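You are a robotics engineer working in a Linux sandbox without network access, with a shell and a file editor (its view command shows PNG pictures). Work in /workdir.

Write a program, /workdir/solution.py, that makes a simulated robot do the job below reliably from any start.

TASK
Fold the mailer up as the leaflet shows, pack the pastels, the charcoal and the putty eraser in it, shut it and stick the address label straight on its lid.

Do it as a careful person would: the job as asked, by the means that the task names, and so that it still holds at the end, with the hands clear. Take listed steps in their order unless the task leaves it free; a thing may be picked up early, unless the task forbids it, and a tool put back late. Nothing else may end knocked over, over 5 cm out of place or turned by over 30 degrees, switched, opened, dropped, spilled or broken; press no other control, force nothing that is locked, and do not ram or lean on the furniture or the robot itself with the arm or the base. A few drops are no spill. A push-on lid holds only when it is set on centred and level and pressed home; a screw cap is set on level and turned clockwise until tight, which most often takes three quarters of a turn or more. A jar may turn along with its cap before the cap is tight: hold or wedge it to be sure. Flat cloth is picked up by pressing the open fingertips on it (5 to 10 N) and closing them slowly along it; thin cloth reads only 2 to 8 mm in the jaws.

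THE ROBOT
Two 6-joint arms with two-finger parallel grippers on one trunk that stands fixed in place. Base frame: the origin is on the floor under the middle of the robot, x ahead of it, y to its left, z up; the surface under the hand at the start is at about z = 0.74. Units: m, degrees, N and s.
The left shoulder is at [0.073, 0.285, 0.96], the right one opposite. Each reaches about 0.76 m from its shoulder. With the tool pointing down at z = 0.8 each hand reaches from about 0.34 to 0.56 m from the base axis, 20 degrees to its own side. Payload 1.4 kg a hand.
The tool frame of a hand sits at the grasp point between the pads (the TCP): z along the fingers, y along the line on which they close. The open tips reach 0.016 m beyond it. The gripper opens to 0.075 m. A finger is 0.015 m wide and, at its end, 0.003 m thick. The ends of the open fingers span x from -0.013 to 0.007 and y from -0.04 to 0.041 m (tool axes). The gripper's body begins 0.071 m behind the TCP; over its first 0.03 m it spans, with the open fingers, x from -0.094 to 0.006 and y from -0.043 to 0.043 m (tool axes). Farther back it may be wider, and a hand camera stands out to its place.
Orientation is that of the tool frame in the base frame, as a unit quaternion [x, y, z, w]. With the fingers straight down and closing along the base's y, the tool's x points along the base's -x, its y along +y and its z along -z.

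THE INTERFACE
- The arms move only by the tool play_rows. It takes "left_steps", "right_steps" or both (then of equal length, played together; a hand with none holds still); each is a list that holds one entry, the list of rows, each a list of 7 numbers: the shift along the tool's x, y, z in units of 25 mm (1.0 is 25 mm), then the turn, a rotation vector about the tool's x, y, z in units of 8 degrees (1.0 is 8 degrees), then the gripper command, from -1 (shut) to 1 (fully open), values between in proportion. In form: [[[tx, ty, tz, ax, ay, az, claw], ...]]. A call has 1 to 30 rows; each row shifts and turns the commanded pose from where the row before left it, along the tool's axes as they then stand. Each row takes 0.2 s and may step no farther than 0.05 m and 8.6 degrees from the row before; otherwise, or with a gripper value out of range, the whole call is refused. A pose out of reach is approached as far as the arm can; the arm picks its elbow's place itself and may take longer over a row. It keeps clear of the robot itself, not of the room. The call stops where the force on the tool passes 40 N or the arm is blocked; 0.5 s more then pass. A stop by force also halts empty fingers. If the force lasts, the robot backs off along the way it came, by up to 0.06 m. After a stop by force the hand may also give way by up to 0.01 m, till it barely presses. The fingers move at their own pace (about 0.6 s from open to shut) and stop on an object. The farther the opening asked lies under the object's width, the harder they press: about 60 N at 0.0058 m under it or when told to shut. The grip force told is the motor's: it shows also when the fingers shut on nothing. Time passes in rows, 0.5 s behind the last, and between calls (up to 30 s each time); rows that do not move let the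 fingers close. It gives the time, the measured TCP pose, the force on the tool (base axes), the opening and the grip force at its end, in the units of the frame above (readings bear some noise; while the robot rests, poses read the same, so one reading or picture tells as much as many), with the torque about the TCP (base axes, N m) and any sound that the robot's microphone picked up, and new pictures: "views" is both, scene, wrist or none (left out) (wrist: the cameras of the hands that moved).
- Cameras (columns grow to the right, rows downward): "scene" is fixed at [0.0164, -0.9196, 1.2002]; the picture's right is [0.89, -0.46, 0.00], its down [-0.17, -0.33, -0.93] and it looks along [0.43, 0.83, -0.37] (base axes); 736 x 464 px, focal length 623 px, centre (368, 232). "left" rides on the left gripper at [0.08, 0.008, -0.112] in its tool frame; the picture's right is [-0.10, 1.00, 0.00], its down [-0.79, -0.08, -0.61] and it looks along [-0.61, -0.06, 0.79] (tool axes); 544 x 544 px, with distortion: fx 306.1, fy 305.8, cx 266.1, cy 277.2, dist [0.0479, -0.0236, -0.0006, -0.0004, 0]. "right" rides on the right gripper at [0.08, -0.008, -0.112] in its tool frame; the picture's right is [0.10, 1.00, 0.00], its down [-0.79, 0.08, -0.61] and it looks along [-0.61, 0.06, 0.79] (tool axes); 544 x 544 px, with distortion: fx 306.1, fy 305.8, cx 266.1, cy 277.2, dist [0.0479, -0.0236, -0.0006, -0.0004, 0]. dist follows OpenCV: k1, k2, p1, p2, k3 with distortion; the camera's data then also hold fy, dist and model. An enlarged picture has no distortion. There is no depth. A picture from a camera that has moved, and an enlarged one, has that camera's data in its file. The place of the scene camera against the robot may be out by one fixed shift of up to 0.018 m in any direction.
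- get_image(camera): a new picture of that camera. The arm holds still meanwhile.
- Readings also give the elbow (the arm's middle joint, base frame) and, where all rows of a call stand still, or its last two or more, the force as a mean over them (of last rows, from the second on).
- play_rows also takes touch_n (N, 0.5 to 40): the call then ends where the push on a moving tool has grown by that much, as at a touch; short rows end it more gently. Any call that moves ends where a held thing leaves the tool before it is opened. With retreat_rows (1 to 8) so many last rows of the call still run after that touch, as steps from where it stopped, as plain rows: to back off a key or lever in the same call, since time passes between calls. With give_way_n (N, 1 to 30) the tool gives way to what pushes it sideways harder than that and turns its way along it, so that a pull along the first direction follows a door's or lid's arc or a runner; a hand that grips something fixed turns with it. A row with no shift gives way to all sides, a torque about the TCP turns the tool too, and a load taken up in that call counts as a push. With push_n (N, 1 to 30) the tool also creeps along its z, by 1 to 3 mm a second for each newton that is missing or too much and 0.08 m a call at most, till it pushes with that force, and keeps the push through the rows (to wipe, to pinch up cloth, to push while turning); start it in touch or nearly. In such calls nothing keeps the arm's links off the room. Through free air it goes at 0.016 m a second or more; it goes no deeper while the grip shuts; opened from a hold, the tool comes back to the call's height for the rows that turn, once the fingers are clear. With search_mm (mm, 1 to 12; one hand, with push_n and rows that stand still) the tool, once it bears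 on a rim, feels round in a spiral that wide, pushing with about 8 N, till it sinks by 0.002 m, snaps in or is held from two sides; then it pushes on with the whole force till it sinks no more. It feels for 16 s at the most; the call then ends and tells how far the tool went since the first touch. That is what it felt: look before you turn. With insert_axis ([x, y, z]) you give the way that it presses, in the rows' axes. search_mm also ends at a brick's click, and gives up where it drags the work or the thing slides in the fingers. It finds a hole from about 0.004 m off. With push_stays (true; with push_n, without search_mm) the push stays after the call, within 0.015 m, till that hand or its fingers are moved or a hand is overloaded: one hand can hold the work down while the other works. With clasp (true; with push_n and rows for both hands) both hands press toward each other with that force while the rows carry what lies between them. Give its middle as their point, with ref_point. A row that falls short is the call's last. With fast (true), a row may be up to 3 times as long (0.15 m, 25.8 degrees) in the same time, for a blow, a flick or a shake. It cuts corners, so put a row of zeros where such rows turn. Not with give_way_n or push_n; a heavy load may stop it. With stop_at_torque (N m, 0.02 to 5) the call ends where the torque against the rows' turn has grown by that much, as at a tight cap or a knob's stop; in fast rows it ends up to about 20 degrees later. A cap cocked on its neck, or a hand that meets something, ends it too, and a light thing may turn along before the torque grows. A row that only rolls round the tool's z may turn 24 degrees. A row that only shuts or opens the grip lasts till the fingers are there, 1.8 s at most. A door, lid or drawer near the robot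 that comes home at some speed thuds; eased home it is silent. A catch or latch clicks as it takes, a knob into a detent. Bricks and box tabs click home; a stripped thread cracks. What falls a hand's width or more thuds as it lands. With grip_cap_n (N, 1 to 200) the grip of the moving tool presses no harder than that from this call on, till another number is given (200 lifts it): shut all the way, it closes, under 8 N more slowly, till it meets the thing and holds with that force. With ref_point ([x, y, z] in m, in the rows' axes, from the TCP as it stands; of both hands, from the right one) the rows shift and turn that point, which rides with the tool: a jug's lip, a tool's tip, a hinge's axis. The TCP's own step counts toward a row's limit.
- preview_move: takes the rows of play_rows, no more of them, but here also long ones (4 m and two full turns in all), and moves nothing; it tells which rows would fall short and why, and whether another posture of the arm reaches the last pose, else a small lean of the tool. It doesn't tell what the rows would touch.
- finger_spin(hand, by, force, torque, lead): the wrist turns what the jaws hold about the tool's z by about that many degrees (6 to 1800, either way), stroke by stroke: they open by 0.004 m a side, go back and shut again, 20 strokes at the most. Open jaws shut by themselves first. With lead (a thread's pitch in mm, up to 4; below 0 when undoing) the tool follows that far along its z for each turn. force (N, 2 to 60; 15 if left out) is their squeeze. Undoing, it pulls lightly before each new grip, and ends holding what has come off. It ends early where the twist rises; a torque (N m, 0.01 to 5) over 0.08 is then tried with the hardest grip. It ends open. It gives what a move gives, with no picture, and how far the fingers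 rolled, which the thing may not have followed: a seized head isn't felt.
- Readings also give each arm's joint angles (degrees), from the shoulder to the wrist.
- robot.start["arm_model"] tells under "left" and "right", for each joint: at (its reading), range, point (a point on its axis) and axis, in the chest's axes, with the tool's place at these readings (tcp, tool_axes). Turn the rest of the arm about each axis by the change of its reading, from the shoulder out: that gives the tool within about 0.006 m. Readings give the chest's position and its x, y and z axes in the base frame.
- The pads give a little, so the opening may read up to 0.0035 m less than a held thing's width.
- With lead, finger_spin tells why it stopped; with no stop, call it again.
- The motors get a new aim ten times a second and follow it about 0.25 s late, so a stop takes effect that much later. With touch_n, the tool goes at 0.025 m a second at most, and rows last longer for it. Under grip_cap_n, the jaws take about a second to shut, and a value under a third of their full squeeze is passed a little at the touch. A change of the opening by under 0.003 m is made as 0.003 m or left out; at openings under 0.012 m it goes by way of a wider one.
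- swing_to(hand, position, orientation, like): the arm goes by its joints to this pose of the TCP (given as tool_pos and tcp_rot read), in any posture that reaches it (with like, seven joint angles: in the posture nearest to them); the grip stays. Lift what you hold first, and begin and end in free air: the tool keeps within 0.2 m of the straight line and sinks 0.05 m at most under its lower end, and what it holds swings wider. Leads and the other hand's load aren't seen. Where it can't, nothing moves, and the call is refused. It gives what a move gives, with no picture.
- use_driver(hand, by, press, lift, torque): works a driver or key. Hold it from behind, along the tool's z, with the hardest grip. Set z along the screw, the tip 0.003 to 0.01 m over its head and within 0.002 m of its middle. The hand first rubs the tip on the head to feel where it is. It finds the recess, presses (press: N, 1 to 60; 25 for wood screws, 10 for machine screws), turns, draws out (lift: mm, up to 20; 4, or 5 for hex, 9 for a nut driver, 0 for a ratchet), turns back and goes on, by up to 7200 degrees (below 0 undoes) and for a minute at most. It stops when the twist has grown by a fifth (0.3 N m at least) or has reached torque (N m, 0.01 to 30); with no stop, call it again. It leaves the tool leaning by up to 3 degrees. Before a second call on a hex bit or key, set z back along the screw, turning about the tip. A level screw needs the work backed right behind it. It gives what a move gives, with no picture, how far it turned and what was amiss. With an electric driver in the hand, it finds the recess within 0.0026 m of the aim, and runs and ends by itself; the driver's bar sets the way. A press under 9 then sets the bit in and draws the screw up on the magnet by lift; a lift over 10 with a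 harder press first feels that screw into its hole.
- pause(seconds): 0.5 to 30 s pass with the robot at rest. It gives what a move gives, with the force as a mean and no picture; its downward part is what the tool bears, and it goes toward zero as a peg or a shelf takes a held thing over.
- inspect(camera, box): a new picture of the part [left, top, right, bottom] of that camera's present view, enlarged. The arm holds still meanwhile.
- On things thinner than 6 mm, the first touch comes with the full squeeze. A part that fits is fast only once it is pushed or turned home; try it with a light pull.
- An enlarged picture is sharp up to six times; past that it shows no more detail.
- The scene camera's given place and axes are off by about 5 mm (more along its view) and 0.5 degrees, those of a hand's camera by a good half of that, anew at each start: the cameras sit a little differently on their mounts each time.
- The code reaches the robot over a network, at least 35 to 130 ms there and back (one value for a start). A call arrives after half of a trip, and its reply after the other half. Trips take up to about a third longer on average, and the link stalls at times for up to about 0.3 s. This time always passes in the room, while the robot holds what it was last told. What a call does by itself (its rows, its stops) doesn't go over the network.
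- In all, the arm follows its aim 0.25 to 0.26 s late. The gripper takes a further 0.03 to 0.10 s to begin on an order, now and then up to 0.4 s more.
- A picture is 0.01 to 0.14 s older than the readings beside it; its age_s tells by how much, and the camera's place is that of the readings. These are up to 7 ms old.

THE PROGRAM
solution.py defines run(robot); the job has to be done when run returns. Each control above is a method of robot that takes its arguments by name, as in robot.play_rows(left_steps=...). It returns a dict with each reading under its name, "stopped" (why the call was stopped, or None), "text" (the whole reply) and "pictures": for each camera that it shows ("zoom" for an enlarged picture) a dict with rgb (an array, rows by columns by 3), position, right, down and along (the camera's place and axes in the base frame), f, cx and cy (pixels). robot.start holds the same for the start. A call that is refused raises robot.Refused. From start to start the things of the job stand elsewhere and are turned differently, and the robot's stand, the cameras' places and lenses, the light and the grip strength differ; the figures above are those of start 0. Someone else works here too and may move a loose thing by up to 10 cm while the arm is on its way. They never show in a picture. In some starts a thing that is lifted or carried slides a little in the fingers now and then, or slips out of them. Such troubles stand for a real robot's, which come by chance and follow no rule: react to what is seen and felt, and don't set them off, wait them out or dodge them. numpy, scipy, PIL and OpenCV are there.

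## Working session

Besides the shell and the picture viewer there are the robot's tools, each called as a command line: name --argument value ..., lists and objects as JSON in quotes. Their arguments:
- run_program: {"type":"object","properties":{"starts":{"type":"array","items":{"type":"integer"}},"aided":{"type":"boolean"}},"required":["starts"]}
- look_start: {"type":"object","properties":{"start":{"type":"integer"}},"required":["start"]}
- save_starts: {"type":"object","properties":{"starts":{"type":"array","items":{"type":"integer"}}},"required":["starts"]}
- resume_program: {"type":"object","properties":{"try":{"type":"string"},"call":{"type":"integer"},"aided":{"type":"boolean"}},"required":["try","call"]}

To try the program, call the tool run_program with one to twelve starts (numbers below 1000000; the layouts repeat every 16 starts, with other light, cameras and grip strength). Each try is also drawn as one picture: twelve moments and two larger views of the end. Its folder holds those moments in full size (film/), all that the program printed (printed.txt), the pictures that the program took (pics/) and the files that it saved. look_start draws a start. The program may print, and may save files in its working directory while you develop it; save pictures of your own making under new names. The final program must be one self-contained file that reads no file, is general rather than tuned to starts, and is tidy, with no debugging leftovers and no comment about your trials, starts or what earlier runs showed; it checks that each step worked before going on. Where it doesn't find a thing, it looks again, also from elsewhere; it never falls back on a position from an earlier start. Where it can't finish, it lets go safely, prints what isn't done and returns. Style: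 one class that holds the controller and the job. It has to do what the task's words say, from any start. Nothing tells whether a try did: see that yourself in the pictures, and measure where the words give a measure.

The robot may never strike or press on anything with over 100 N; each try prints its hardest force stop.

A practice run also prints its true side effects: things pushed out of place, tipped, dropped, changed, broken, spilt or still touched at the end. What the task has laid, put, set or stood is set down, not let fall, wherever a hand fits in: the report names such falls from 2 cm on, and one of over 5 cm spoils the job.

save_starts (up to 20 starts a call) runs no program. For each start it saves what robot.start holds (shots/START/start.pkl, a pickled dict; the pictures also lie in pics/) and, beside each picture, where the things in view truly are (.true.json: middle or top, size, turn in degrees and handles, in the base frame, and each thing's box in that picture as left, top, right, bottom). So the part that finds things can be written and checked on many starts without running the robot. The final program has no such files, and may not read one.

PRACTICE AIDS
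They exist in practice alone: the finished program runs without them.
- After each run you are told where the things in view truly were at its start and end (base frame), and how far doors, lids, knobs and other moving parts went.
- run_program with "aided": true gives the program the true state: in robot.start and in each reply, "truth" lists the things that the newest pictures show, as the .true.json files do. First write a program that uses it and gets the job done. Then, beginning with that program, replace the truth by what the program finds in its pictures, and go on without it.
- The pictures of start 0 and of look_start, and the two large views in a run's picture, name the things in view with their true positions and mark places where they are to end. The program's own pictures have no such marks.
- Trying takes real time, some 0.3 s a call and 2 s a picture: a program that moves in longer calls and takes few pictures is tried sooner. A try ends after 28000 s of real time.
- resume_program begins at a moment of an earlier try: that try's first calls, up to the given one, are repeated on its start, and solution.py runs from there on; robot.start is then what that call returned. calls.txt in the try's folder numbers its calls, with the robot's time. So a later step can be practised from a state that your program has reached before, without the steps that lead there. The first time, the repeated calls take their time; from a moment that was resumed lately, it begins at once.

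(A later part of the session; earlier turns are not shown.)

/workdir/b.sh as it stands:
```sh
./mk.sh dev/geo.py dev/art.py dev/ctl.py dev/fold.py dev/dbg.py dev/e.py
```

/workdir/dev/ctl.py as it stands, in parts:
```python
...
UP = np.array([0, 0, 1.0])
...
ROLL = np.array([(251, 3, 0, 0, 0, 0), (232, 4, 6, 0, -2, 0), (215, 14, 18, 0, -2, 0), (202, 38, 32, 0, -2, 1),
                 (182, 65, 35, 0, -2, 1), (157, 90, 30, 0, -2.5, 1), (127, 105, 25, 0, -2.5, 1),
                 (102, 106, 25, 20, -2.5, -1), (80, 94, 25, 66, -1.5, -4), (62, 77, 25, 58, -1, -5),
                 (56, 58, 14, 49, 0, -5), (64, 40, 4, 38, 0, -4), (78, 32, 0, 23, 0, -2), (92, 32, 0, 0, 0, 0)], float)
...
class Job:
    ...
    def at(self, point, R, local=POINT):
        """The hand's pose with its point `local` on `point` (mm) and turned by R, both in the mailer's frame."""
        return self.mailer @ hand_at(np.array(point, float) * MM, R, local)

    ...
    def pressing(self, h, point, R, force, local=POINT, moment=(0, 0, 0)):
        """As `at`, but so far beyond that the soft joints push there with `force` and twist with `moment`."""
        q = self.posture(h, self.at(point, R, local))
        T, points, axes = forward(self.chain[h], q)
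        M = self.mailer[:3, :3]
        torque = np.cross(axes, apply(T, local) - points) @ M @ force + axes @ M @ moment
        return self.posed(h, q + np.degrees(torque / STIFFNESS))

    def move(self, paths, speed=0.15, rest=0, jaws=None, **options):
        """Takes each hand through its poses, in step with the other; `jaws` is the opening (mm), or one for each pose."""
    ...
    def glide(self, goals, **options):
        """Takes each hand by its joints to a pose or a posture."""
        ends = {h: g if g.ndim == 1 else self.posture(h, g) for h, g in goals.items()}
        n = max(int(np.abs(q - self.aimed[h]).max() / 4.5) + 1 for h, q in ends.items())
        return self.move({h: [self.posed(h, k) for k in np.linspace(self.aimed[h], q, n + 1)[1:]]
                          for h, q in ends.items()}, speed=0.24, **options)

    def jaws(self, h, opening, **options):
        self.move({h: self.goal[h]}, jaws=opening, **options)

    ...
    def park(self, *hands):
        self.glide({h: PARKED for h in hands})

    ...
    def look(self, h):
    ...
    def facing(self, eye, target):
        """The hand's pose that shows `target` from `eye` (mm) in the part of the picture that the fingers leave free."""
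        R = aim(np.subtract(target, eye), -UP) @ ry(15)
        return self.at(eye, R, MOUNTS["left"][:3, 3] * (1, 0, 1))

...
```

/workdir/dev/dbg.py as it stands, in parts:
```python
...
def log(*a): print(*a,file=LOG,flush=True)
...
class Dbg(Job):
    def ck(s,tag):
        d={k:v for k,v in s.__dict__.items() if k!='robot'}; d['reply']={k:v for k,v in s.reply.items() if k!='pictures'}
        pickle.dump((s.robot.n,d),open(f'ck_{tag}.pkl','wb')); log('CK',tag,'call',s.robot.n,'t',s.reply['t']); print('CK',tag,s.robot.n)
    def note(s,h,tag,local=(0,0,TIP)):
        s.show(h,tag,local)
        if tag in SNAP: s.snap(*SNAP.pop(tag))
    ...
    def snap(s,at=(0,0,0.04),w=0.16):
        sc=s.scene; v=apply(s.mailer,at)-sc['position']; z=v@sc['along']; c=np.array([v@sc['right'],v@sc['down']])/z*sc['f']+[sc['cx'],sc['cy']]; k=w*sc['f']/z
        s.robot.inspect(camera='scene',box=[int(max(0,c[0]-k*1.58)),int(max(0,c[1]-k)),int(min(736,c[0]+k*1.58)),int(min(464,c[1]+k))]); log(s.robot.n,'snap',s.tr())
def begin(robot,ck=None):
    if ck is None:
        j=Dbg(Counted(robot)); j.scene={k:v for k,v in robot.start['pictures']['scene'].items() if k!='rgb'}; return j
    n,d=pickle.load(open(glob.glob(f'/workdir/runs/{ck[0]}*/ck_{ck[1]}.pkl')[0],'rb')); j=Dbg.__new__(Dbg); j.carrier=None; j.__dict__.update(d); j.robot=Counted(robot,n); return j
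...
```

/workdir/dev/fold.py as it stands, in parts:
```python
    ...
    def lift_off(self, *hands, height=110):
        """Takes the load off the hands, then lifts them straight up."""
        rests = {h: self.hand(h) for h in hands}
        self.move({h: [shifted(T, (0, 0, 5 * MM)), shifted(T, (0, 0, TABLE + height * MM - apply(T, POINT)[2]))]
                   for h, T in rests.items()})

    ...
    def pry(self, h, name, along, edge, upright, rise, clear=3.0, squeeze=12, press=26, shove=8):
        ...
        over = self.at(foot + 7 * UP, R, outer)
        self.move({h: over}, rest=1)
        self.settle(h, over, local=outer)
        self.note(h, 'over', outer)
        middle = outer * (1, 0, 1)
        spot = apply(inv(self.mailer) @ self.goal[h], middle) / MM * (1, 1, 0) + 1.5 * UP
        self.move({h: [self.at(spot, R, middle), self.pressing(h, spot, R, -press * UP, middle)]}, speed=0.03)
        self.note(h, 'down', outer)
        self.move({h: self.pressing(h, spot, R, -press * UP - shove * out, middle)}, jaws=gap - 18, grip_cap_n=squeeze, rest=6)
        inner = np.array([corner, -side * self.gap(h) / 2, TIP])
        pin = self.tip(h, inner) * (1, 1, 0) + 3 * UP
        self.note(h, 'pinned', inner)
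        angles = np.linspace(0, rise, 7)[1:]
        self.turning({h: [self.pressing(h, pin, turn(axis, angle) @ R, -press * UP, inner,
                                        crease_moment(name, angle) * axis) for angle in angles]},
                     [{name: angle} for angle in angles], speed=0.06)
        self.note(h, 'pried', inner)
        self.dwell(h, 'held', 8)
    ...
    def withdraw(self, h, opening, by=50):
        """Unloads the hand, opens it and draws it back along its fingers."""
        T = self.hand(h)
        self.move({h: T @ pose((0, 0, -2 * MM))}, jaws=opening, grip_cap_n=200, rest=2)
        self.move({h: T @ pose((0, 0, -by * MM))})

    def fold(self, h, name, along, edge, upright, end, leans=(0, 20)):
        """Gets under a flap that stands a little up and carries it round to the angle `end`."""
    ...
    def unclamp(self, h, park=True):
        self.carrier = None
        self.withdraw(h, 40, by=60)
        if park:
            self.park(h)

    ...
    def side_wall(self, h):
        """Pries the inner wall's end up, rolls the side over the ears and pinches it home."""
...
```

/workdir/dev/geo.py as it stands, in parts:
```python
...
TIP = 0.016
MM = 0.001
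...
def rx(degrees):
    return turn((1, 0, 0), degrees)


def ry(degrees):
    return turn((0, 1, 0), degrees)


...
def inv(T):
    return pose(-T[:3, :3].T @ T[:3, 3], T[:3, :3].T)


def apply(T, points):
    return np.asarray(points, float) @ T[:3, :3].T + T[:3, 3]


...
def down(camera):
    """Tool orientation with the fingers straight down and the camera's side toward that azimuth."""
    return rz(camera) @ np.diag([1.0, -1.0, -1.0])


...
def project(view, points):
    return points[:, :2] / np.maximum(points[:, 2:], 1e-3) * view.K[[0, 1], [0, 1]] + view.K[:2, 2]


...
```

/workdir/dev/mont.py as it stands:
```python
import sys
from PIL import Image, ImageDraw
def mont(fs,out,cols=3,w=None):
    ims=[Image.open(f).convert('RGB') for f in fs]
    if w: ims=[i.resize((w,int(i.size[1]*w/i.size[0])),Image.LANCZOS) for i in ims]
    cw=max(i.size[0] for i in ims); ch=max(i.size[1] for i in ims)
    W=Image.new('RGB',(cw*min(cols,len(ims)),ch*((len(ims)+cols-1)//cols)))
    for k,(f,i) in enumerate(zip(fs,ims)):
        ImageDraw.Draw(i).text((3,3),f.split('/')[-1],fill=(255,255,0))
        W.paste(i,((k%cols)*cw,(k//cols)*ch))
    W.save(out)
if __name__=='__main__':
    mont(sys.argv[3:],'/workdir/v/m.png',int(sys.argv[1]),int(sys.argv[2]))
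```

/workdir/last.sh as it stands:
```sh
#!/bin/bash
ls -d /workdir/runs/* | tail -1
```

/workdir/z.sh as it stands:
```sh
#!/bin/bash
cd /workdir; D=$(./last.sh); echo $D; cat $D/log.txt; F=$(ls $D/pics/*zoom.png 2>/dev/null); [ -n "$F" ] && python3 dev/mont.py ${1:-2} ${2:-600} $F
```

View /workdir/v/m.png

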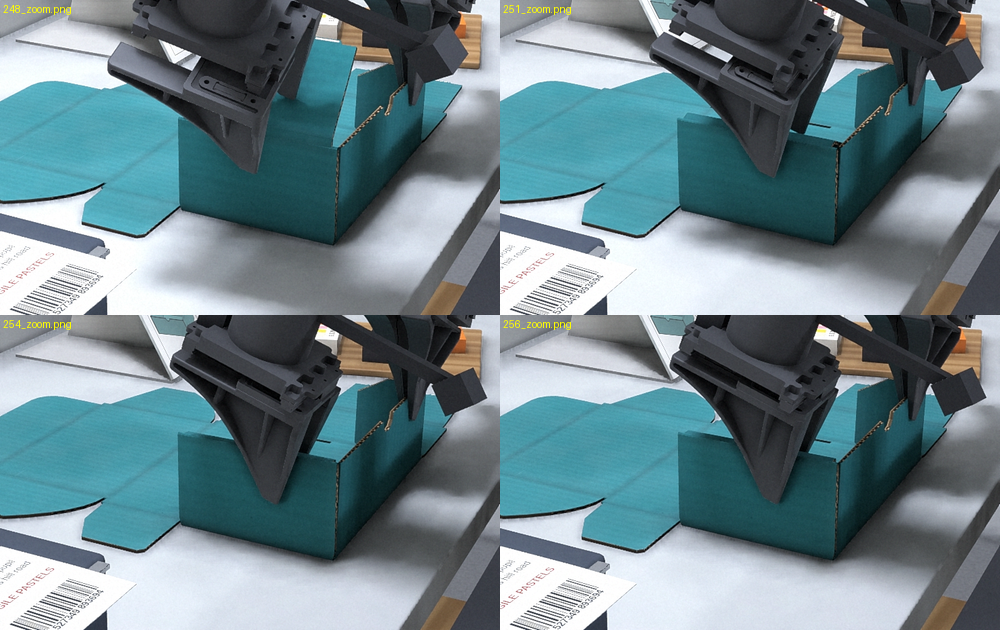

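```bash
cd /workdir
cat > dev/e.py <<'E'
def exp(robot):
    j=begin(robot,('045_start13','clamp')); j.robot.truth=robot.start['truth']; j.angles.update(back=0,lid=0,bearL=0)
    h,g='left','right'; s=-1
    STEP[:]=[0,1]; STOP[:]=['st10']
    try: j.side_wall(h)
    except Unfinished: pass
    j.ck('fork'); up=rx(20)@down(-90)
    def go(x,z,lean,gap,tag,**o):
        j.move({h:j.at((s*x,-8,z),ry(s*lean)@up,(0,-s*gap/2*MM,TIP))},jaws=gap,speed=0.04,rest=3,**o); j.note(h,tag)
    go(101,25,0,32,'a'); go(101,13,0,32,'b'); j.jaws(h,0,rest=5); j.note(h,'sq'); j.snap((-0.1,0.0,0.04),0.08)
    for lean in (8,16,8,0):
        j.move({h:j.at((s*95,-8,13),ry(s*lean)@up)},speed=0.04,rest=3); j.note(h,'lean%d'%lean)
    j.withdraw(h,30,by=80); j.note(h,'off'); j.snap((-0.1,0.0,0.04),0.08)
E
python3 - <<'E'
s=open('/workdir/dev/fold.py').read()
s=s.replace("""        self.move({h: self.pressing(h, spot, R, -press * UP - shove * out, middle)}, jaws=gap - 18, grip_cap_n=squeeze, rest=6)
""","""        self.move({h: self.pressing(h, spot, R, -press * UP - shove * out, moment=press * 8 * MM * axis, local=middle)}, rest=1)
        self.jaws(h, gap - 20, grip_cap_n=squeeze, rest=5)
""")
open('/workdir/dev/fold.py','w').write(s)
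E
./b.sh
```

```text
built
```

resume_program --try "045_start13" --call 177 --aided true

```text
start 13: the program ran to its end; ended at 540 s after 42 calls; force stops 1, the hardest at 41 N; side effects: kit mailer front is still touched; picture: runs/046_start13/film.png
truly, at the start (base frame, m): mailer middle [0.376, 0.023, 0.741], turned -99.0 degrees; pastels middle [0.502, -0.299, 0.757], turned -73.0 degrees; mailer inside top [0.38, 0.023, 0.743], turned -99.0 degrees; charcoal middle [0.429, -0.317, 0.756], turned -79.0 degrees; putty eraser middle [0.369, -0.342, 0.756], turned -68.0 degrees; label middle [0.398, 0.38, 0.815], turned -90.0 degrees; mailer front wall middle [0.283, 0.038, 0.741], turned to 0.0 degrees (shut 90.0, open 0.0); mailer right inner wall middle [0.343, -0.185, 0.741], turned to 0.0 degrees (shut 90.0, open 0.0); mailer right wall top middle [0.349, -0.147, 0.741], turned to 0.0 degrees (shut 90.0, open 0.0); mailer left front ear middle [0.303, 0.158, 0.741], turned to -0.0 degrees (shut 90.0, open 0.0); mailer right outer wall middle [0.355, -0.109, 0.741], turned to -0.0 degrees (shut 90.0, open 0.0); mailer right front ear middle [0.265, -0.082, 0.741], turned to -0.0 degrees (shut 90.0, open 0.0); picking board middle [0.439, -0.315, 0.744], turned -76.0 degrees; mailer left outer wall middle [0.397, 0.156, 0.741], turned to -0.0 degrees (shut 90.0, open 0.0); mailer right back ear middle [0.449, -0.111, 0.741], turned to 0.0 degrees (shut 90.0, open 0.0); mailer left wall top middle [0.403, 0.194, 0.741], turned to 0.0 degrees (shut 90.0, open 0.0)
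truly, at the end (base frame, m): mailer middle [0.369, 0.06, 0.742], turned -89.0 degrees; charcoal middle [0.429, -0.317, 0.756], turned -79.0 degrees; putty eraser middle [0.369, -0.342, 0.756], turned -68.0 degrees; label middle [0.398, 0.38, 0.815], turned -90.0 degrees; mailer right front ear middle [0.337, -0.031, 0.777], turned to 98.5 degrees (shut 90.0, open 0.0); mailer left wall top middle [0.368, 0.155, 0.814], turned to 73.2 degrees (shut 90.0, open 0.0); mailer front wall middle [0.309, 0.059, 0.777], turned to 87.9 degrees (shut 90.0, open 0.0); mailer left front ear middle [0.334, 0.155, 0.777], turned to 89.6 degrees (shut 90.0, open 0.0); mailer left inner wall middle [0.368, 0.152, 0.779], turned to 106.0 degrees (shut 90.0, open 0.0); mailer left outer wall middle [0.368, 0.159, 0.777], turned to 89.8 degrees (shut 90.0, open 0.0); mailer right outer wall middle [0.371, -0.074, 0.742], turned to 0.1 degrees (shut 90.0, open 0.0); mailer right wall top middle [0.372, -0.113, 0.742], turned to 0.1 degrees (shut 90.0, open 0.0); mailer left back ear middle [0.461, 0.183, 0.742], turned to 1.4 degrees (shut 90.0, open 0.0); mailer right inner wall middle [0.373, -0.151, 0.742], turned to -0.0 degrees (shut 90.0, open 0.0); mailer right back ear middle [0.464, -0.06, 0.742], turned to 0.0 degrees (shut 90.0, open 0.0); mailer back wall middle [0.464, 0.062, 0.742], turned to -0.0 degrees (shut 90.0, open 0.0)
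truly, parts that move: mailer front wall turns from 90 (shut) to 0 (open) degrees: 0 at the start, 0 to 89.5 on the way, 87.9 at the end; mailer right inner wall turns from 90 (shut) to 0 (open) degrees: 0 at the start, 0 to 0 on the way, -0 at the end; mailer right wall top turns from 90 (shut) to 0 (open) degrees: 0 at the start, 0 to 0.1 on the way, 0.1 at the end; mailer left front ear turns from 90 (shut) to 0 (open) degrees: -0 at the start, -0 to 110.5 on the way, 89.6 at the end; mailer right outer wall turns from 90 (shut) to 0 (open) degrees: -0 at the start, -0 to 0.1 on the way, 0.1 at the end; mailer right front ear turns from 90 (shut) to 0 (open) degrees: -0 at the start, -0 to 98.6 on the way, 98.5 at the end; mailer left outer wall turns from 90 (shut) to 0 (open) degrees: -0 at the start, -0 to 90.7 on the way, 89.8 at the end; mailer right back ear turns from 90 (shut) to 0 (open) degrees: 0 at the start, 0 to 0 on the way, 0 at the end
CK fork 208
```

```bash
cd /workdir && ./z.sh 2 500
```

```text
/workdir/runs/046_start13
180 SEE l 0.92/169 mv -6.1,4.5,0.3 err -1,6,-1 
184 over l p -246.8,-7.1,7.1 d 4,1,1 F -0,1,-3 g73 
185 down l p -249.2,-14.5,-1.9 d -3,-14,-7 F 3,-3,23 g72 
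187 pinned l p -175.2,-16.0,0.9 d 14,-12,-5 F -6,-2,21 g67 
188 pried l p -173.5,-16.2,0.5 d 26,-6,-19 F -1,-0,25 g65 innerL=40
188 held l p -198.6,-9.3,22.9 d 23,-7,-23 F -1,-0,25 g65 
189 held l p -198.8,-10.0,23.0 d 24,-7,-23 F -1,-0,26 g65 
193 SEE l 0.92/273 mv 0.3,-2.8,0.1 err -0,4,-1 innerL=19
197 behind l p -251.4,-6.4,5.8 d 3,2,-0 F -1,-1,-1 g0 innerL=19
198 st0 l p -246.1,-7.6,5.3 d 20,-1,1 F -5,1,2 g0 
199 st1 l p -240.3,-7.6,11.0 d 31,-1,6 F -10,0,2 g0 innerL=24
200 st2 l p -203.7,-4.4,43.1 d 7,-5,0 F -3,-0,2 g0 M(0.366,0.045,0.742,-89.0,t0) innerL=47 outerL=1 topL=12
201 st3 l p -186.2,-6.5,66.8 d 9,-3,4 F -2,0,-3 g0 innerL=46 outerL=17
202 st4 l p -153.6,-8.3,97.1 d 3,-1,-1 F -2,1,-3 g0 innerL=43 outerL=42 topL=10
203 st5 l p -122.6,-9.5,109.9 d 3,1,1 F -1,1,-3 g0 innerL=39 outerL=62 topL=8
204 st6 l p -107.0,-12.2,107.8 d 0,2,-3 F -3,-3,2 g20 innerL=41 outerL=74
205 st7 l p -111.4,-12.9,82.1 d -2,1,-4 F -1,0,4 g66 innerL=42 outerL=88 topL=9
206 st8 l p -94.3,-12.6,64.9 d -0,-0,-4 F -2,1,4 g58 innerL=52 outerL=91 topL=42
207 st9 l p -82.4,-10.5,54.3 d -5,-2,-5 F -2,-3,2 g49 innerL=54 outerL=89 topL=63
208 st10 l p -82.1,-10.0,42.9 d -5,-2,-5 F -2,-3,2 g39 fearL=92 innerL=66 outerL=87 topL=73
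CK fork call 208 t 526.0
209 a l p -83.4,-10.2,27.7 d -2,2,-3 F -2,-3,3 g32 fearL=91 innerL=70 outerL=89 topL=85
210 b l p -82.4,-9.7,16.1 d -3,2,-3 F -1,-3,3 g32 innerL=68 topL=90
211 sq l p -90.7,-10.5,16.0 d 5,2,-3 F -4,-2,3 g9 M(0.366,0.044,0.742,-90.0,t0) fearL=90 innerL=107 outerL=90 topL=74
212 snap 
213 lean8 l p -95.0,-13.0,15.0 d 6,1,-2 F 13,2,12 g10 M(0.368,0.052,0.742,-89.0,t0) innerL=109 topL=71
214 lean16 l p -91.4,-10.1,15.1 d 6,2,-2 F 12,-6,21 g16 M(0.37,0.059,0.745,-89.0,t2) bearL=2 outerL=90 topL=65
215 lean8 l p -92.1,-10.4,15.6 d -2,1,-3 F 5,-3,4 g14 M(0.369,0.06,0.742,-89.0,t0) innerL=105 topL=70
216 lean0 l p -94.7,-10.6,14.7 d -1,3,-2 F -1,-5,3 g9 M(0.369,0.06,0.741,-89.0,t0) innerL=107 topL=73
218 off l p -93.6,-33.6,87.7 d -2,-4,2 F -1,0,-2 g30 M(0.369,0.06,0.742,-89.0,t0) front=88 innerL=106
219 snap 
```

```bash
cd /workdir && cat > dev/e.py <<'E'
def exp(robot):
    j=begin(robot,('046_start13','fork')); j.robot.truth=robot.start['truth']
    h,g='left','right'; s=-1; up=rx(20)@down(-90)
    def go(x,z,lean,gap,tag,**o):
        j.move({h:j.at((s*x,-8,z),ry(s*lean)@up,(0,-s*gap/2*MM,TIP))},jaws=gap,speed=0.04,rest=3,**o); j.note(h,tag)
    go(101,13,0,32,'b'); j.jaws(h,0,rest=5); j.note(h,'sq'); log({k:v for k,v in j.reply.items() if not k.startswith(('left','right','chest','truth','pictures','text'))}); log([l[:60] for l in j.reply['text'].split('\n')][-6:])
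    log([t for t in j.robot.truth if 'left inner' in t['name'] or t['name']=='mailer' or 'left wall top' in t['name']])
    j.withdraw(h,30,by=80); j.note(h,'off'); j.ck('off'); j.park(h); j.unclamp(g)
    j.glide({g:j.facing((20,-30,170),(-90,0,0))},rest=2); v=j.look(g)
    for y in (-31,31):
        c=project(v,apply(inv(v.T)@j.mailer,[(-0.088,y*MM,0.004)]))[0]; j.robot.inspect(camera=g,box=[int(c[0]-42),int(c[1]-30),int(c[0]+42),int(c[1]+30)])
E
./b.sh
```

```text
built
```

resume_program --try "046_start13" --call 208 --aided true

```text
start 13: the program ran to its end; ended at 546 s after 12 calls; force stops 0; side effects: kit mailer left inner is still touched; picture: runs/047_start13/film.png
truly, at the start (base frame, m): mailer middle [0.376, 0.023, 0.741], turned -99.0 degrees; pastels middle [0.502, -0.299, 0.757], turned -73.0 degrees; mailer inside top [0.38, 0.023, 0.743], turned -99.0 degrees; charcoal middle [0.429, -0.317, 0.756], turned -79.0 degrees; putty eraser middle [0.369, -0.342, 0.756], turned -68.0 degrees; label middle [0.398, 0.38, 0.815], turned -90.0 degrees; mailer front wall middle [0.283, 0.038, 0.741], turned to 0.0 degrees (shut 90.0, open 0.0); mailer right inner wall middle [0.343, -0.185, 0.741], turned to 0.0 degrees (shut 90.0, open 0.0); mailer right wall top middle [0.349, -0.147, 0.741], turned to 0.0 degrees (shut 90.0, open 0.0); mailer left front ear middle [0.303, 0.158, 0.741], turned to -0.0 degrees (shut 90.0, open 0.0); mailer right outer wall middle [0.355, -0.109, 0.741], turned to -0.0 degrees (shut 90.0, open 0.0); mailer right front ear middle [0.265, -0.082, 0.741], turned to -0.0 degrees (shut 90.0, open 0.0); picking board middle [0.439, -0.315, 0.744], turned -76.0 degrees; mailer left outer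 wall middle [0.397, 0.156, 0.741], turned to -0.0 degrees (shut 90.0, open 0.0); mailer right back ear middle [0.449, -0.111, 0.741], turned to 0.0 degrees (shut 90.0, open 0.0); mailer left wall top middle [0.403, 0.194, 0.741], turned to 0.0 degrees (shut 90.0, open 0.0)
truly, at the end (base frame, m): mailer middle [0.362, 0.049, 0.742], turned -88.0 degrees; pastels middle [0.502, -0.299, 0.757], turned -73.0 degrees; mailer inside top [0.366, 0.049, 0.743], turned -88.0 degrees; charcoal middle [0.429, -0.317, 0.756], turned -79.0 degrees; putty eraser middle [0.369, -0.342, 0.756], turned -68.0 degrees; label middle [0.398, 0.38, 0.815], turned -90.0 degrees; mailer left inner wall middle [0.358, 0.179, 0.809], turned to 62.1 degrees (shut 90.0, open 0.0); mailer left front ear middle [0.325, 0.143, 0.777], turned to 89.4 degrees (shut 90.0, open 0.0); mailer left outer wall middle [0.358, 0.177, 0.762], turned to 34.4 degrees (shut 90.0, open 0.0); mailer left wall top middle [0.357, 0.206, 0.785], turned to 46.5 degrees (shut 90.0, open 0.0); mailer front wall middle [0.301, 0.047, 0.777], turned to 87.6 degrees (shut 90.0, open 0.0); mailer left back ear middle [0.452, 0.173, 0.742], turned to 0.0 degrees (shut 90.0, open 0.0); mailer back wall middle [0.456, 0.051, 0.742], turned to 0.0 degrees (shut 90.0, open 0.0); mailer right front ear middle [0.33, -0.043, 0.777], turned to 98.5 degrees (shut 90.0, open 0.0); mailer left lid wing middle [0.546, 0.167, 0.742], turned to 0.3 degrees (shut 90.0, open 0.0); mailer lid middle [0.549, 0.054, 0.742], turned to -0.1 degrees (shut 90.0, open 0.0)
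truly, parts that move: mailer front wall turns from 90 (shut) to 0 (open) degrees: 0 at the start, 0 to 88.8 on the way, 87.6 at the end; mailer right inner wall turns from 90 (shut) to 0 (open) degrees: 0 at the start, 0 to 0 on the way, -0 at the end; mailer right wall top turns from 90 (shut) to 0 (open) degrees: 0 at the start, 0 to 0.1 on the way, 0.1 at the end; mailer left front ear turns from 90 (shut) to 0 (open) degrees: -0 at the start, -0 to 108.8 on the way, 89.4 at the end; mailer right outer wall turns from 90 (shut) to 0 (open) degrees: -0 at the start, -0 to -0 on the way, 0 at the end; mailer right front ear turns from 90 (shut) to 0 (open) degrees: -0 at the start, -0 to 98.6 on the way, 98.5 at the end; mailer left outer wall turns from 90 (shut) to 0 (open) degrees: -0 at the start, -0 to 90.7 on the way, 34.4 at the end; mailer right back ear turns from 90 (shut) to 0 (open) degrees: 0 at the start, 0 to 0 on the way, 0 at the end
CK off 212
```

```bash
cd /workdir && ./z.sh 2 500
```

```text
/workdir/runs/047_start13
209 b l p -82.8,-11.2,15.3 d -2,3,-2 F -1,-3,2 g32 fearL=91 innerL=69 outerL=89 topL=90
210 sq l p -91.1,-11.7,15.0 d 5,3,-2 F -4,3,5 g9 M(0.366,0.044,0.741,-90.0,t0) fearL=90 innerL=111 outerL=90 topL=69
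{'stopped': None, 't': 530.0, 'stops so far': '1, the hardest at 41 N'}
['right_joint angles: [46.6, 24.5, 0.0, 117.9, 18.7, 73.1, -43', 'right_elbow: [0.1488, -0.206, 1.2]', "left joints allow a turn about the tool's z of: [60.0, -80.0", 'chest position: [-0.0005, -0.0, 0.96]', 'chest axes: [[1.0, 0.0, 0.0003], [0.0, 1.0, 0.0], [-0.0003, ', 'stops so far: 1, the hardest at 41 N']
[{'name': 'mailer', 'centre': [0.366, 0.044, 0.741], 'size': [0.196, 0.118, 0.003], 'yaw': -90.0, 'tilt': 0, 'foot_top_z': [0.74, 0.743]}, {'name': 'mailer left inner wall', 'centre': [0.366, 0.136, 0.78], 'handles': [[0.366, 0.136, 0.753]], 'moves': 'turns', 'axis': [1.0, 0.01, 0.0], 'pivot': [0.366, 0.135, 0.815], 'now': 111.4, 'shut_open': [90.0, 0.0]}, {'name': 'mailer left wall top', 'centre': [0.366, 0.138, 0.814], 'moves': 'turns', 'axis': [1.0, 0.01, 0.0], 'pivot': [0.366, 0.142, 0.813], 'now': 68.7, 'shut_open': [90.0, 0.0]}]
212 off l p -89.1,-36.0,90.0 d -1,-3,0 F -1,1,-1 g31 M(0.366,0.044,0.742,-90.0,t0) innerL=61 outerL=54 topL=46
CK off call 212 t 532.3
```

View /workdir/v/m.png

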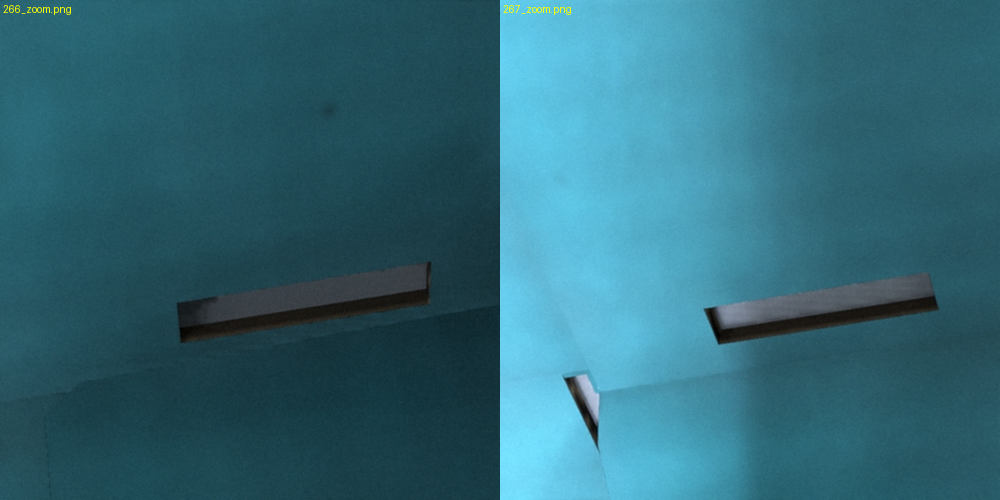

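```bash
cd /workdir && cat > dev/e.py <<'E'
def exp(robot):
    j=begin(robot,('046_start13','fork')); j.robot.truth=robot.start['truth']
    h,g='left','right'; s=-1; up=rx(20)@down(-90)
    def go(x,z,lean,gap,tag,**o):
        j.move({h:j.at((s*x,-8,z),ry(s*lean)@up,(0,-s*gap/2*MM,TIP))},jaws=gap,speed=0.04,rest=3,**o); j.note(h,tag)
    go(101,15,0,32,'b'); j.move({h:j.at((s*95,-8,15),up)},jaws=0,rest=5); j.note(h,'sq')
    for cap in (25,12,7): j.jaws(h,0,grip_cap_n=cap,rest=5); j.note(h,'cap%d %.0f'%(cap,j.reply[h+'_finger_force']))
    j.move({h:j.pressing(h,(s*95,-8,10),up,-15*UP)},speed=0.03,rest=3); j.note(h,'down')
    j.withdraw(h,30,by=80); j.note(h,'off'); j.ck('off'); j.park(h); j.unclamp(g)
    j.glide({g:j.facing((20,-30,170),(-90,0,0))},rest=2); v=j.look(g)
    for y in (-31,31):
        c=project(v,apply(inv(v.T)@j.mailer,[(-0.088,y*MM,0.004)]))[0]; j.robot.inspect(camera=g,box=[int(c[0]-42),int(c[1]-30),int(c[0]+42),int(c[1]+30)])
E
./b.sh
```

```text
built
```

resume_program --try "046_start13" --call 208 --aided true

```text
start 13: the program ran to its end; ended at 553 s after 16 calls; force stops 0; side effects: kit mailer left roll is still touched; picture: runs/048_start13/film.png
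truly, at the start (base frame, m): mailer middle [0.376, 0.023, 0.741], turned -99.0 degrees; pastels middle [0.502, -0.299, 0.757], turned -73.0 degrees; mailer inside top [0.38, 0.023, 0.743], turned -99.0 degrees; charcoal middle [0.429, -0.317, 0.756], turned -79.0 degrees; putty eraser middle [0.369, -0.342, 0.756], turned -68.0 degrees; label middle [0.398, 0.38, 0.815], turned -90.0 degrees; mailer front wall middle [0.283, 0.038, 0.741], turned to 0.0 degrees (shut 90.0, open 0.0); mailer right inner wall middle [0.343, -0.185, 0.741], turned to 0.0 degrees (shut 90.0, open 0.0); mailer right wall top middle [0.349, -0.147, 0.741], turned to 0.0 degrees (shut 90.0, open 0.0); mailer left front ear middle [0.303, 0.158, 0.741], turned to -0.0 degrees (shut 90.0, open 0.0); mailer right outer wall middle [0.355, -0.109, 0.741], turned to -0.0 degrees (shut 90.0, open 0.0); mailer right front ear middle [0.265, -0.082, 0.741], turned to -0.0 degrees (shut 90.0, open 0.0); picking board middle [0.439, -0.315, 0.744], turned -76.0 degrees; mailer left outer wall middle [0.397, 0.156, 0.741], turned to -0.0 degrees (shut 90.0, open 0.0); mailer right back ear middle [0.449, -0.111, 0.741], turned to 0.0 degrees (shut 90.0, open 0.0); mailer left wall top middle [0.403, 0.194, 0.741], turned to 0.0 degrees (shut 90.0, open 0.0)
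truly, at the end (base frame, m): mailer middle [0.366, 0.046, 0.742], turned -90.0 degrees; pastels middle [0.502, -0.299, 0.757], turned -73.0 degrees; charcoal middle [0.429, -0.317, 0.756], turned -79.0 degrees; putty eraser middle [0.369, -0.342, 0.756], turned -68.0 degrees; label middle [0.398, 0.38, 0.815], turned -90.0 degrees; mailer left wall top middle [0.365, 0.141, 0.813], turned to 80.3 degrees (shut 90.0, open 0.0); mailer left inner wall middle [0.365, 0.137, 0.779], turned to 99.0 degrees (shut 90.0, open 0.0); mailer left outer wall middle [0.365, 0.144, 0.777], turned to 89.6 degrees (shut 90.0, open 0.0); mailer left front ear middle [0.332, 0.141, 0.776], turned to 89.5 degrees (shut 90.0, open 0.0); mailer front wall middle [0.306, 0.045, 0.777], turned to 88.5 degrees (shut 90.0, open 0.0); mailer left back ear middle [0.458, 0.167, 0.742], turned to 0.0 degrees (shut 90.0, open 0.0); mailer back wall middle [0.46, 0.046, 0.742], turned to -0.0 degrees (shut 90.0, open 0.0); mailer right front ear middle [0.332, -0.046, 0.776], turned to 98.5 degrees (shut 90.0, open 0.0); mailer left lid wing middle [0.552, 0.16, 0.742], turned to 0.3 degrees (shut 90.0, open 0.0); mailer lid middle [0.553, 0.047, 0.742], turned to 0.0 degrees (shut 90.0, open 0.0); label feeder middle [0.424, 0.38, 0.777], turned -90.0 degrees
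truly, parts that move: mailer front wall turns from 90 (shut) to 0 (open) degrees: 0 at the start, 0 to 88.6 on the way, 88.5 at the end; mailer right inner wall turns from 90 (shut) to 0 (open) degrees: 0 at the start, 0 to 0 on the way, -0 at the end; mailer right wall top turns from 90 (shut) to 0 (open) degrees: 0 at the start, 0 to 0.1 on the way, 0.1 at the end; mailer left front ear turns from 90 (shut) to 0 (open) degrees: -0 at the start, -0 to 92.3 on the way, 89.5 at the end; mailer right outer wall turns from 90 (shut) to 0 (open) degrees: -0 at the start, -0 to -0 on the way, 0 at the end; mailer right front ear turns from 90 (shut) to 0 (open) degrees: -0 at the start, -0 to 98.6 on the way, 98.5 at the end; mailer left outer wall turns from 90 (shut) to 0 (open) degrees: -0 at the start, -0 to 90 on the way, 89.6 at the end; mailer right back ear turns from 90 (shut) to 0 (open) degrees: 0 at the start, 0 to 0 on the way, 0 at the end
CK off 216
```

```bash
cd /workdir && ./z.sh 2 400
```

```text
/workdir/runs/048_start13
209 b l p -83.0,-11.3,17.3 d -2,3,-2 F 0,-0,3 g32 fearL=91 innerL=69 outerL=89 topL=89
210 sq l p -93.7,-11.2,16.6 d -1,3,-2 F 1,0,5 g8 M(0.366,0.044,0.741,-90.0,t0) fearL=90 innerL=111 outerL=90 topL=69
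211 cap25 28 l p -93.4,-11.4,16.6 d -2,3,-2 F 2,1,6 g9 M(0.366,0.045,0.741,-90.0,t0) 
212 cap12 12 l p -93.6,-11.1,16.5 d -1,3,-1 F 2,-0,6 g9 
213 cap7 7 l p -93.3,-11.3,16.4 d -2,3,-1 F 1,1,4 g9 innerL=110 topL=70
214 down l p -94.4,-10.6,7.6 d -7,-10,-5 F 1,-2,9 g9 innerL=105 topL=75
216 off l p -94.0,-35.0,83.2 d -1,-2,-0 F -1,0,-1 g30 M(0.366,0.045,0.742,-90.0,t0) innerL=104
CK off call 216 t 538.9
   # 221 play_rows  heard: click, click
```

```bash
cd /workdir
cat > dev/e.py <<'E'
def exp(robot):
    j=begin(robot,('046_start13','fork')); j.robot.truth=robot.start['truth']
    h,g='left','right'; s=-1; up=rx(20)@down(-90)
    def go(x,z,lean,gap,tag,**o):
        j.move({h:j.at((s*x,-8,z),ry(s*lean)@up,(0,-s*gap/2*MM,TIP))},jaws=gap,speed=0.04,rest=3,**o); j.note(h,tag)
    go(101,15,0,32,'b'); j.move({h:j.at((s*95,-8,15),up)},jaws=0,rest=5); j.note(h,'sq')
    j.jaws(h,0,grip_cap_n=14,rest=2)
    for f in (10,18,26,32):
        j.move({h:j.pressing(h,(s*95,-8,12),up,-f*UP)},speed=0.03,rest=1); j.note(h,'down%d'%f)
    j.withdraw(h,30,by=90); j.note(h,'off'); j.ck('off')
    R=rx(8)@down(90-90*s); j.glide({h:j.at((s*94,0,95),R)},jaws=0,rest=1); j.move({h:j.at((s*94,0,79),R)},rest=1); j.note(h,'over')
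    for f in (5,12,20,28):
        j.move({h:j.pressing(h,(s*94,0,74),R,-f*UP)},speed=0.03,rest=1); j.note(h,'press%d'%f)
    j.lift_off(h,height=150); j.note(h,'off'); j.park(h); j.unclamp(g)
    j.glide({g:j.facing((70,-30,220),(-90,0,0))},rest=2); v=j.look(g)
    for y in (-31,31):
        c=project(v,apply(inv(v.T)@j.mailer,[(-0.088,y*MM,0.004)]))[0]; j.robot.inspect(camera=g,box=[int(c[0]-42),int(c[1]-30),int(c[0]+42),int(c[1]+30)])
E
./b.sh
```

```text
built
```

resume_program --try "046_start13" --call 208 --aided true

```text
start 13: the program ran to its end; ended at 566 s after 24 calls; force stops 0; side effects: none; picture: runs/049_start13/film.png
truly, at the start (base frame, m): mailer middle [0.376, 0.023, 0.741], turned -99.0 degrees; pastels middle [0.502, -0.299, 0.757], turned -73.0 degrees; mailer inside top [0.38, 0.023, 0.743], turned -99.0 degrees; charcoal middle [0.429, -0.317, 0.756], turned -79.0 degrees; putty eraser middle [0.369, -0.342, 0.756], turned -68.0 degrees; label middle [0.398, 0.38, 0.815], turned -90.0 degrees; mailer front wall middle [0.283, 0.038, 0.741], turned to 0.0 degrees (shut 90.0, open 0.0); mailer right inner wall middle [0.343, -0.185, 0.741], turned to 0.0 degrees (shut 90.0, open 0.0); mailer right wall top middle [0.349, -0.147, 0.741], turned to 0.0 degrees (shut 90.0, open 0.0); mailer left front ear middle [0.303, 0.158, 0.741], turned to -0.0 degrees (shut 90.0, open 0.0); mailer right outer wall middle [0.355, -0.109, 0.741], turned to -0.0 degrees (shut 90.0, open 0.0); mailer right front ear middle [0.265, -0.082, 0.741], turned to -0.0 degrees (shut 90.0, open 0.0); picking board middle [0.439, -0.315, 0.744], turned -76.0 degrees; mailer left outer wall middle [0.397, 0.156, 0.741], turned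 to -0.0 degrees (shut 90.0, open 0.0); mailer right back ear middle [0.449, -0.111, 0.741], turned to 0.0 degrees (shut 90.0, open 0.0); mailer left wall top middle [0.403, 0.194, 0.741], turned to 0.0 degrees (shut 90.0, open 0.0)
truly, at the end (base frame, m): mailer middle [0.366, 0.045, 0.742], turned -90.0 degrees; pastels middle [0.502, -0.299, 0.757], turned -73.0 degrees; mailer inside top [0.37, 0.045, 0.743], turned -90.0 degrees; charcoal middle [0.429, -0.317, 0.756], turned -79.0 degrees; putty eraser middle [0.369, -0.342, 0.756], turned -68.0 degrees; label middle [0.398, 0.38, 0.815], turned -90.0 degrees; mailer left wall top middle [0.365, 0.14, 0.813], turned to 87.4 degrees (shut 90.0, open 0.0); mailer left inner wall middle [0.365, 0.136, 0.778], turned to 92.1 degrees (shut 90.0, open 0.0); mailer left front ear middle [0.332, 0.139, 0.776], turned to 90.0 degrees (shut 90.0, open 0.0); mailer left outer wall middle [0.365, 0.143, 0.777], turned to 89.6 degrees (shut 90.0, open 0.0); mailer front wall middle [0.306, 0.044, 0.777], turned to 88.7 degrees (shut 90.0, open 0.0); mailer right front ear middle [0.333, -0.047, 0.776], turned to 98.5 degrees (shut 90.0, open 0.0); mailer back wall middle [0.461, 0.045, 0.742], turned to -0.0 degrees (shut 90.0, open 0.0); mailer left back ear middle [0.458, 0.167, 0.742], turned to 0.0 degrees (shut 90.0, open 0.0); mailer right outer wall middle [0.367, -0.089, 0.742], turned to 0.0 degrees (shut 90.0, open 0.0); label feeder middle [0.424, 0.38, 0.777], turned -90.0 degrees
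truly, parts that move: mailer front wall turns from 90 (shut) to 0 (open) degrees: 0 at the start, 0 to 88.7 on the way, 88.7 at the end; mailer right inner wall turns from 90 (shut) to 0 (open) degrees: 0 at the start, 0 to 0 on the way, -0 at the end; mailer right wall top turns from 90 (shut) to 0 (open) degrees: 0 at the start, 0 to 0.1 on the way, 0.1 at the end; mailer left front ear turns from 90 (shut) to 0 (open) degrees: -0 at the start, -0 to 92.3 on the way, 90 at the end; mailer right outer wall turns from 90 (shut) to 0 (open) degrees: -0 at the start, -0 to -0 on the way, 0 at the end; mailer right front ear turns from 90 (shut) to 0 (open) degrees: -0 at the start, -0 to 98.6 on the way, 98.5 at the end; mailer left outer wall turns from 90 (shut) to 0 (open) degrees: -0 at the start, -0 to 90.3 on the way, 89.6 at the end; mailer right back ear turns from 90 (shut) to 0 (open) degrees: 0 at the start, 0 to 0 on the way, 0 at the end
CK off 217
```

```bash
cd /workdir && ./z.sh 2 400
```

```text
/workdir/runs/049_start13
209 b l p -83.0,-11.3,17.3 d -2,3,-2 F 0,-0,3 g32 fearL=91 innerL=69 outerL=89 topL=89
210 sq l p -93.7,-10.8,16.5 d -1,3,-1 F 1,0,6 g8 M(0.366,0.044,0.741,-90.0,t0) fearL=90 innerL=111 outerL=90 topL=69
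   # 212 play_rows  heard: click, click
212 down10 l p -94.6,-11.5,14.1 d -5,-5,-7 F 0,-4,18 g9 innerL=100 topL=80
213 down18 l p -94.6,-11.4,11.6 d -8,-11,-9 F -0,-2,19 g9 
214 down26 l p -95.3,-11.8,8.7 d -11,-17,-9 F 2,-1,19 g9 
215 down32 l p -95.6,-12.7,5.8 d -13,-21,-9 F 1,-1,20 g9 
217 off l p -92.1,-38.4,88.4 d -3,-3,2 F -0,-1,-2 g30 M(0.366,0.045,0.742,-90.0,t0) 
CK off call 217 t 538.0
219 over l p -97.8,-1.1,81.9 d 4,1,-3 F -0,-0,2 g0 
220 press5 l p -96.1,-4.3,73.6 d 4,2,-3 F -1,-1,2 g0 
221 press12 l p -95.3,-5.3,72.3 d 5,-2,-6 F -1,1,9 g0 M(0.366,0.045,0.741,-90.0,t0) 
222 press20 l p -95.3,-5.9,71.1 d 8,-6,-10 F 1,1,18 g0 innerL=94 topL=85
223 press28 l p -95.8,-6.7,69.8 d 11,-9,-13 F -1,-1,24 g0 innerL=92 topL=88
224 off l p -93.2,-3.1,147.5 d -3,-3,3 F -0,1,-2 g0 M(0.366,0.045,0.742,-90.0,t0) topL=87
```

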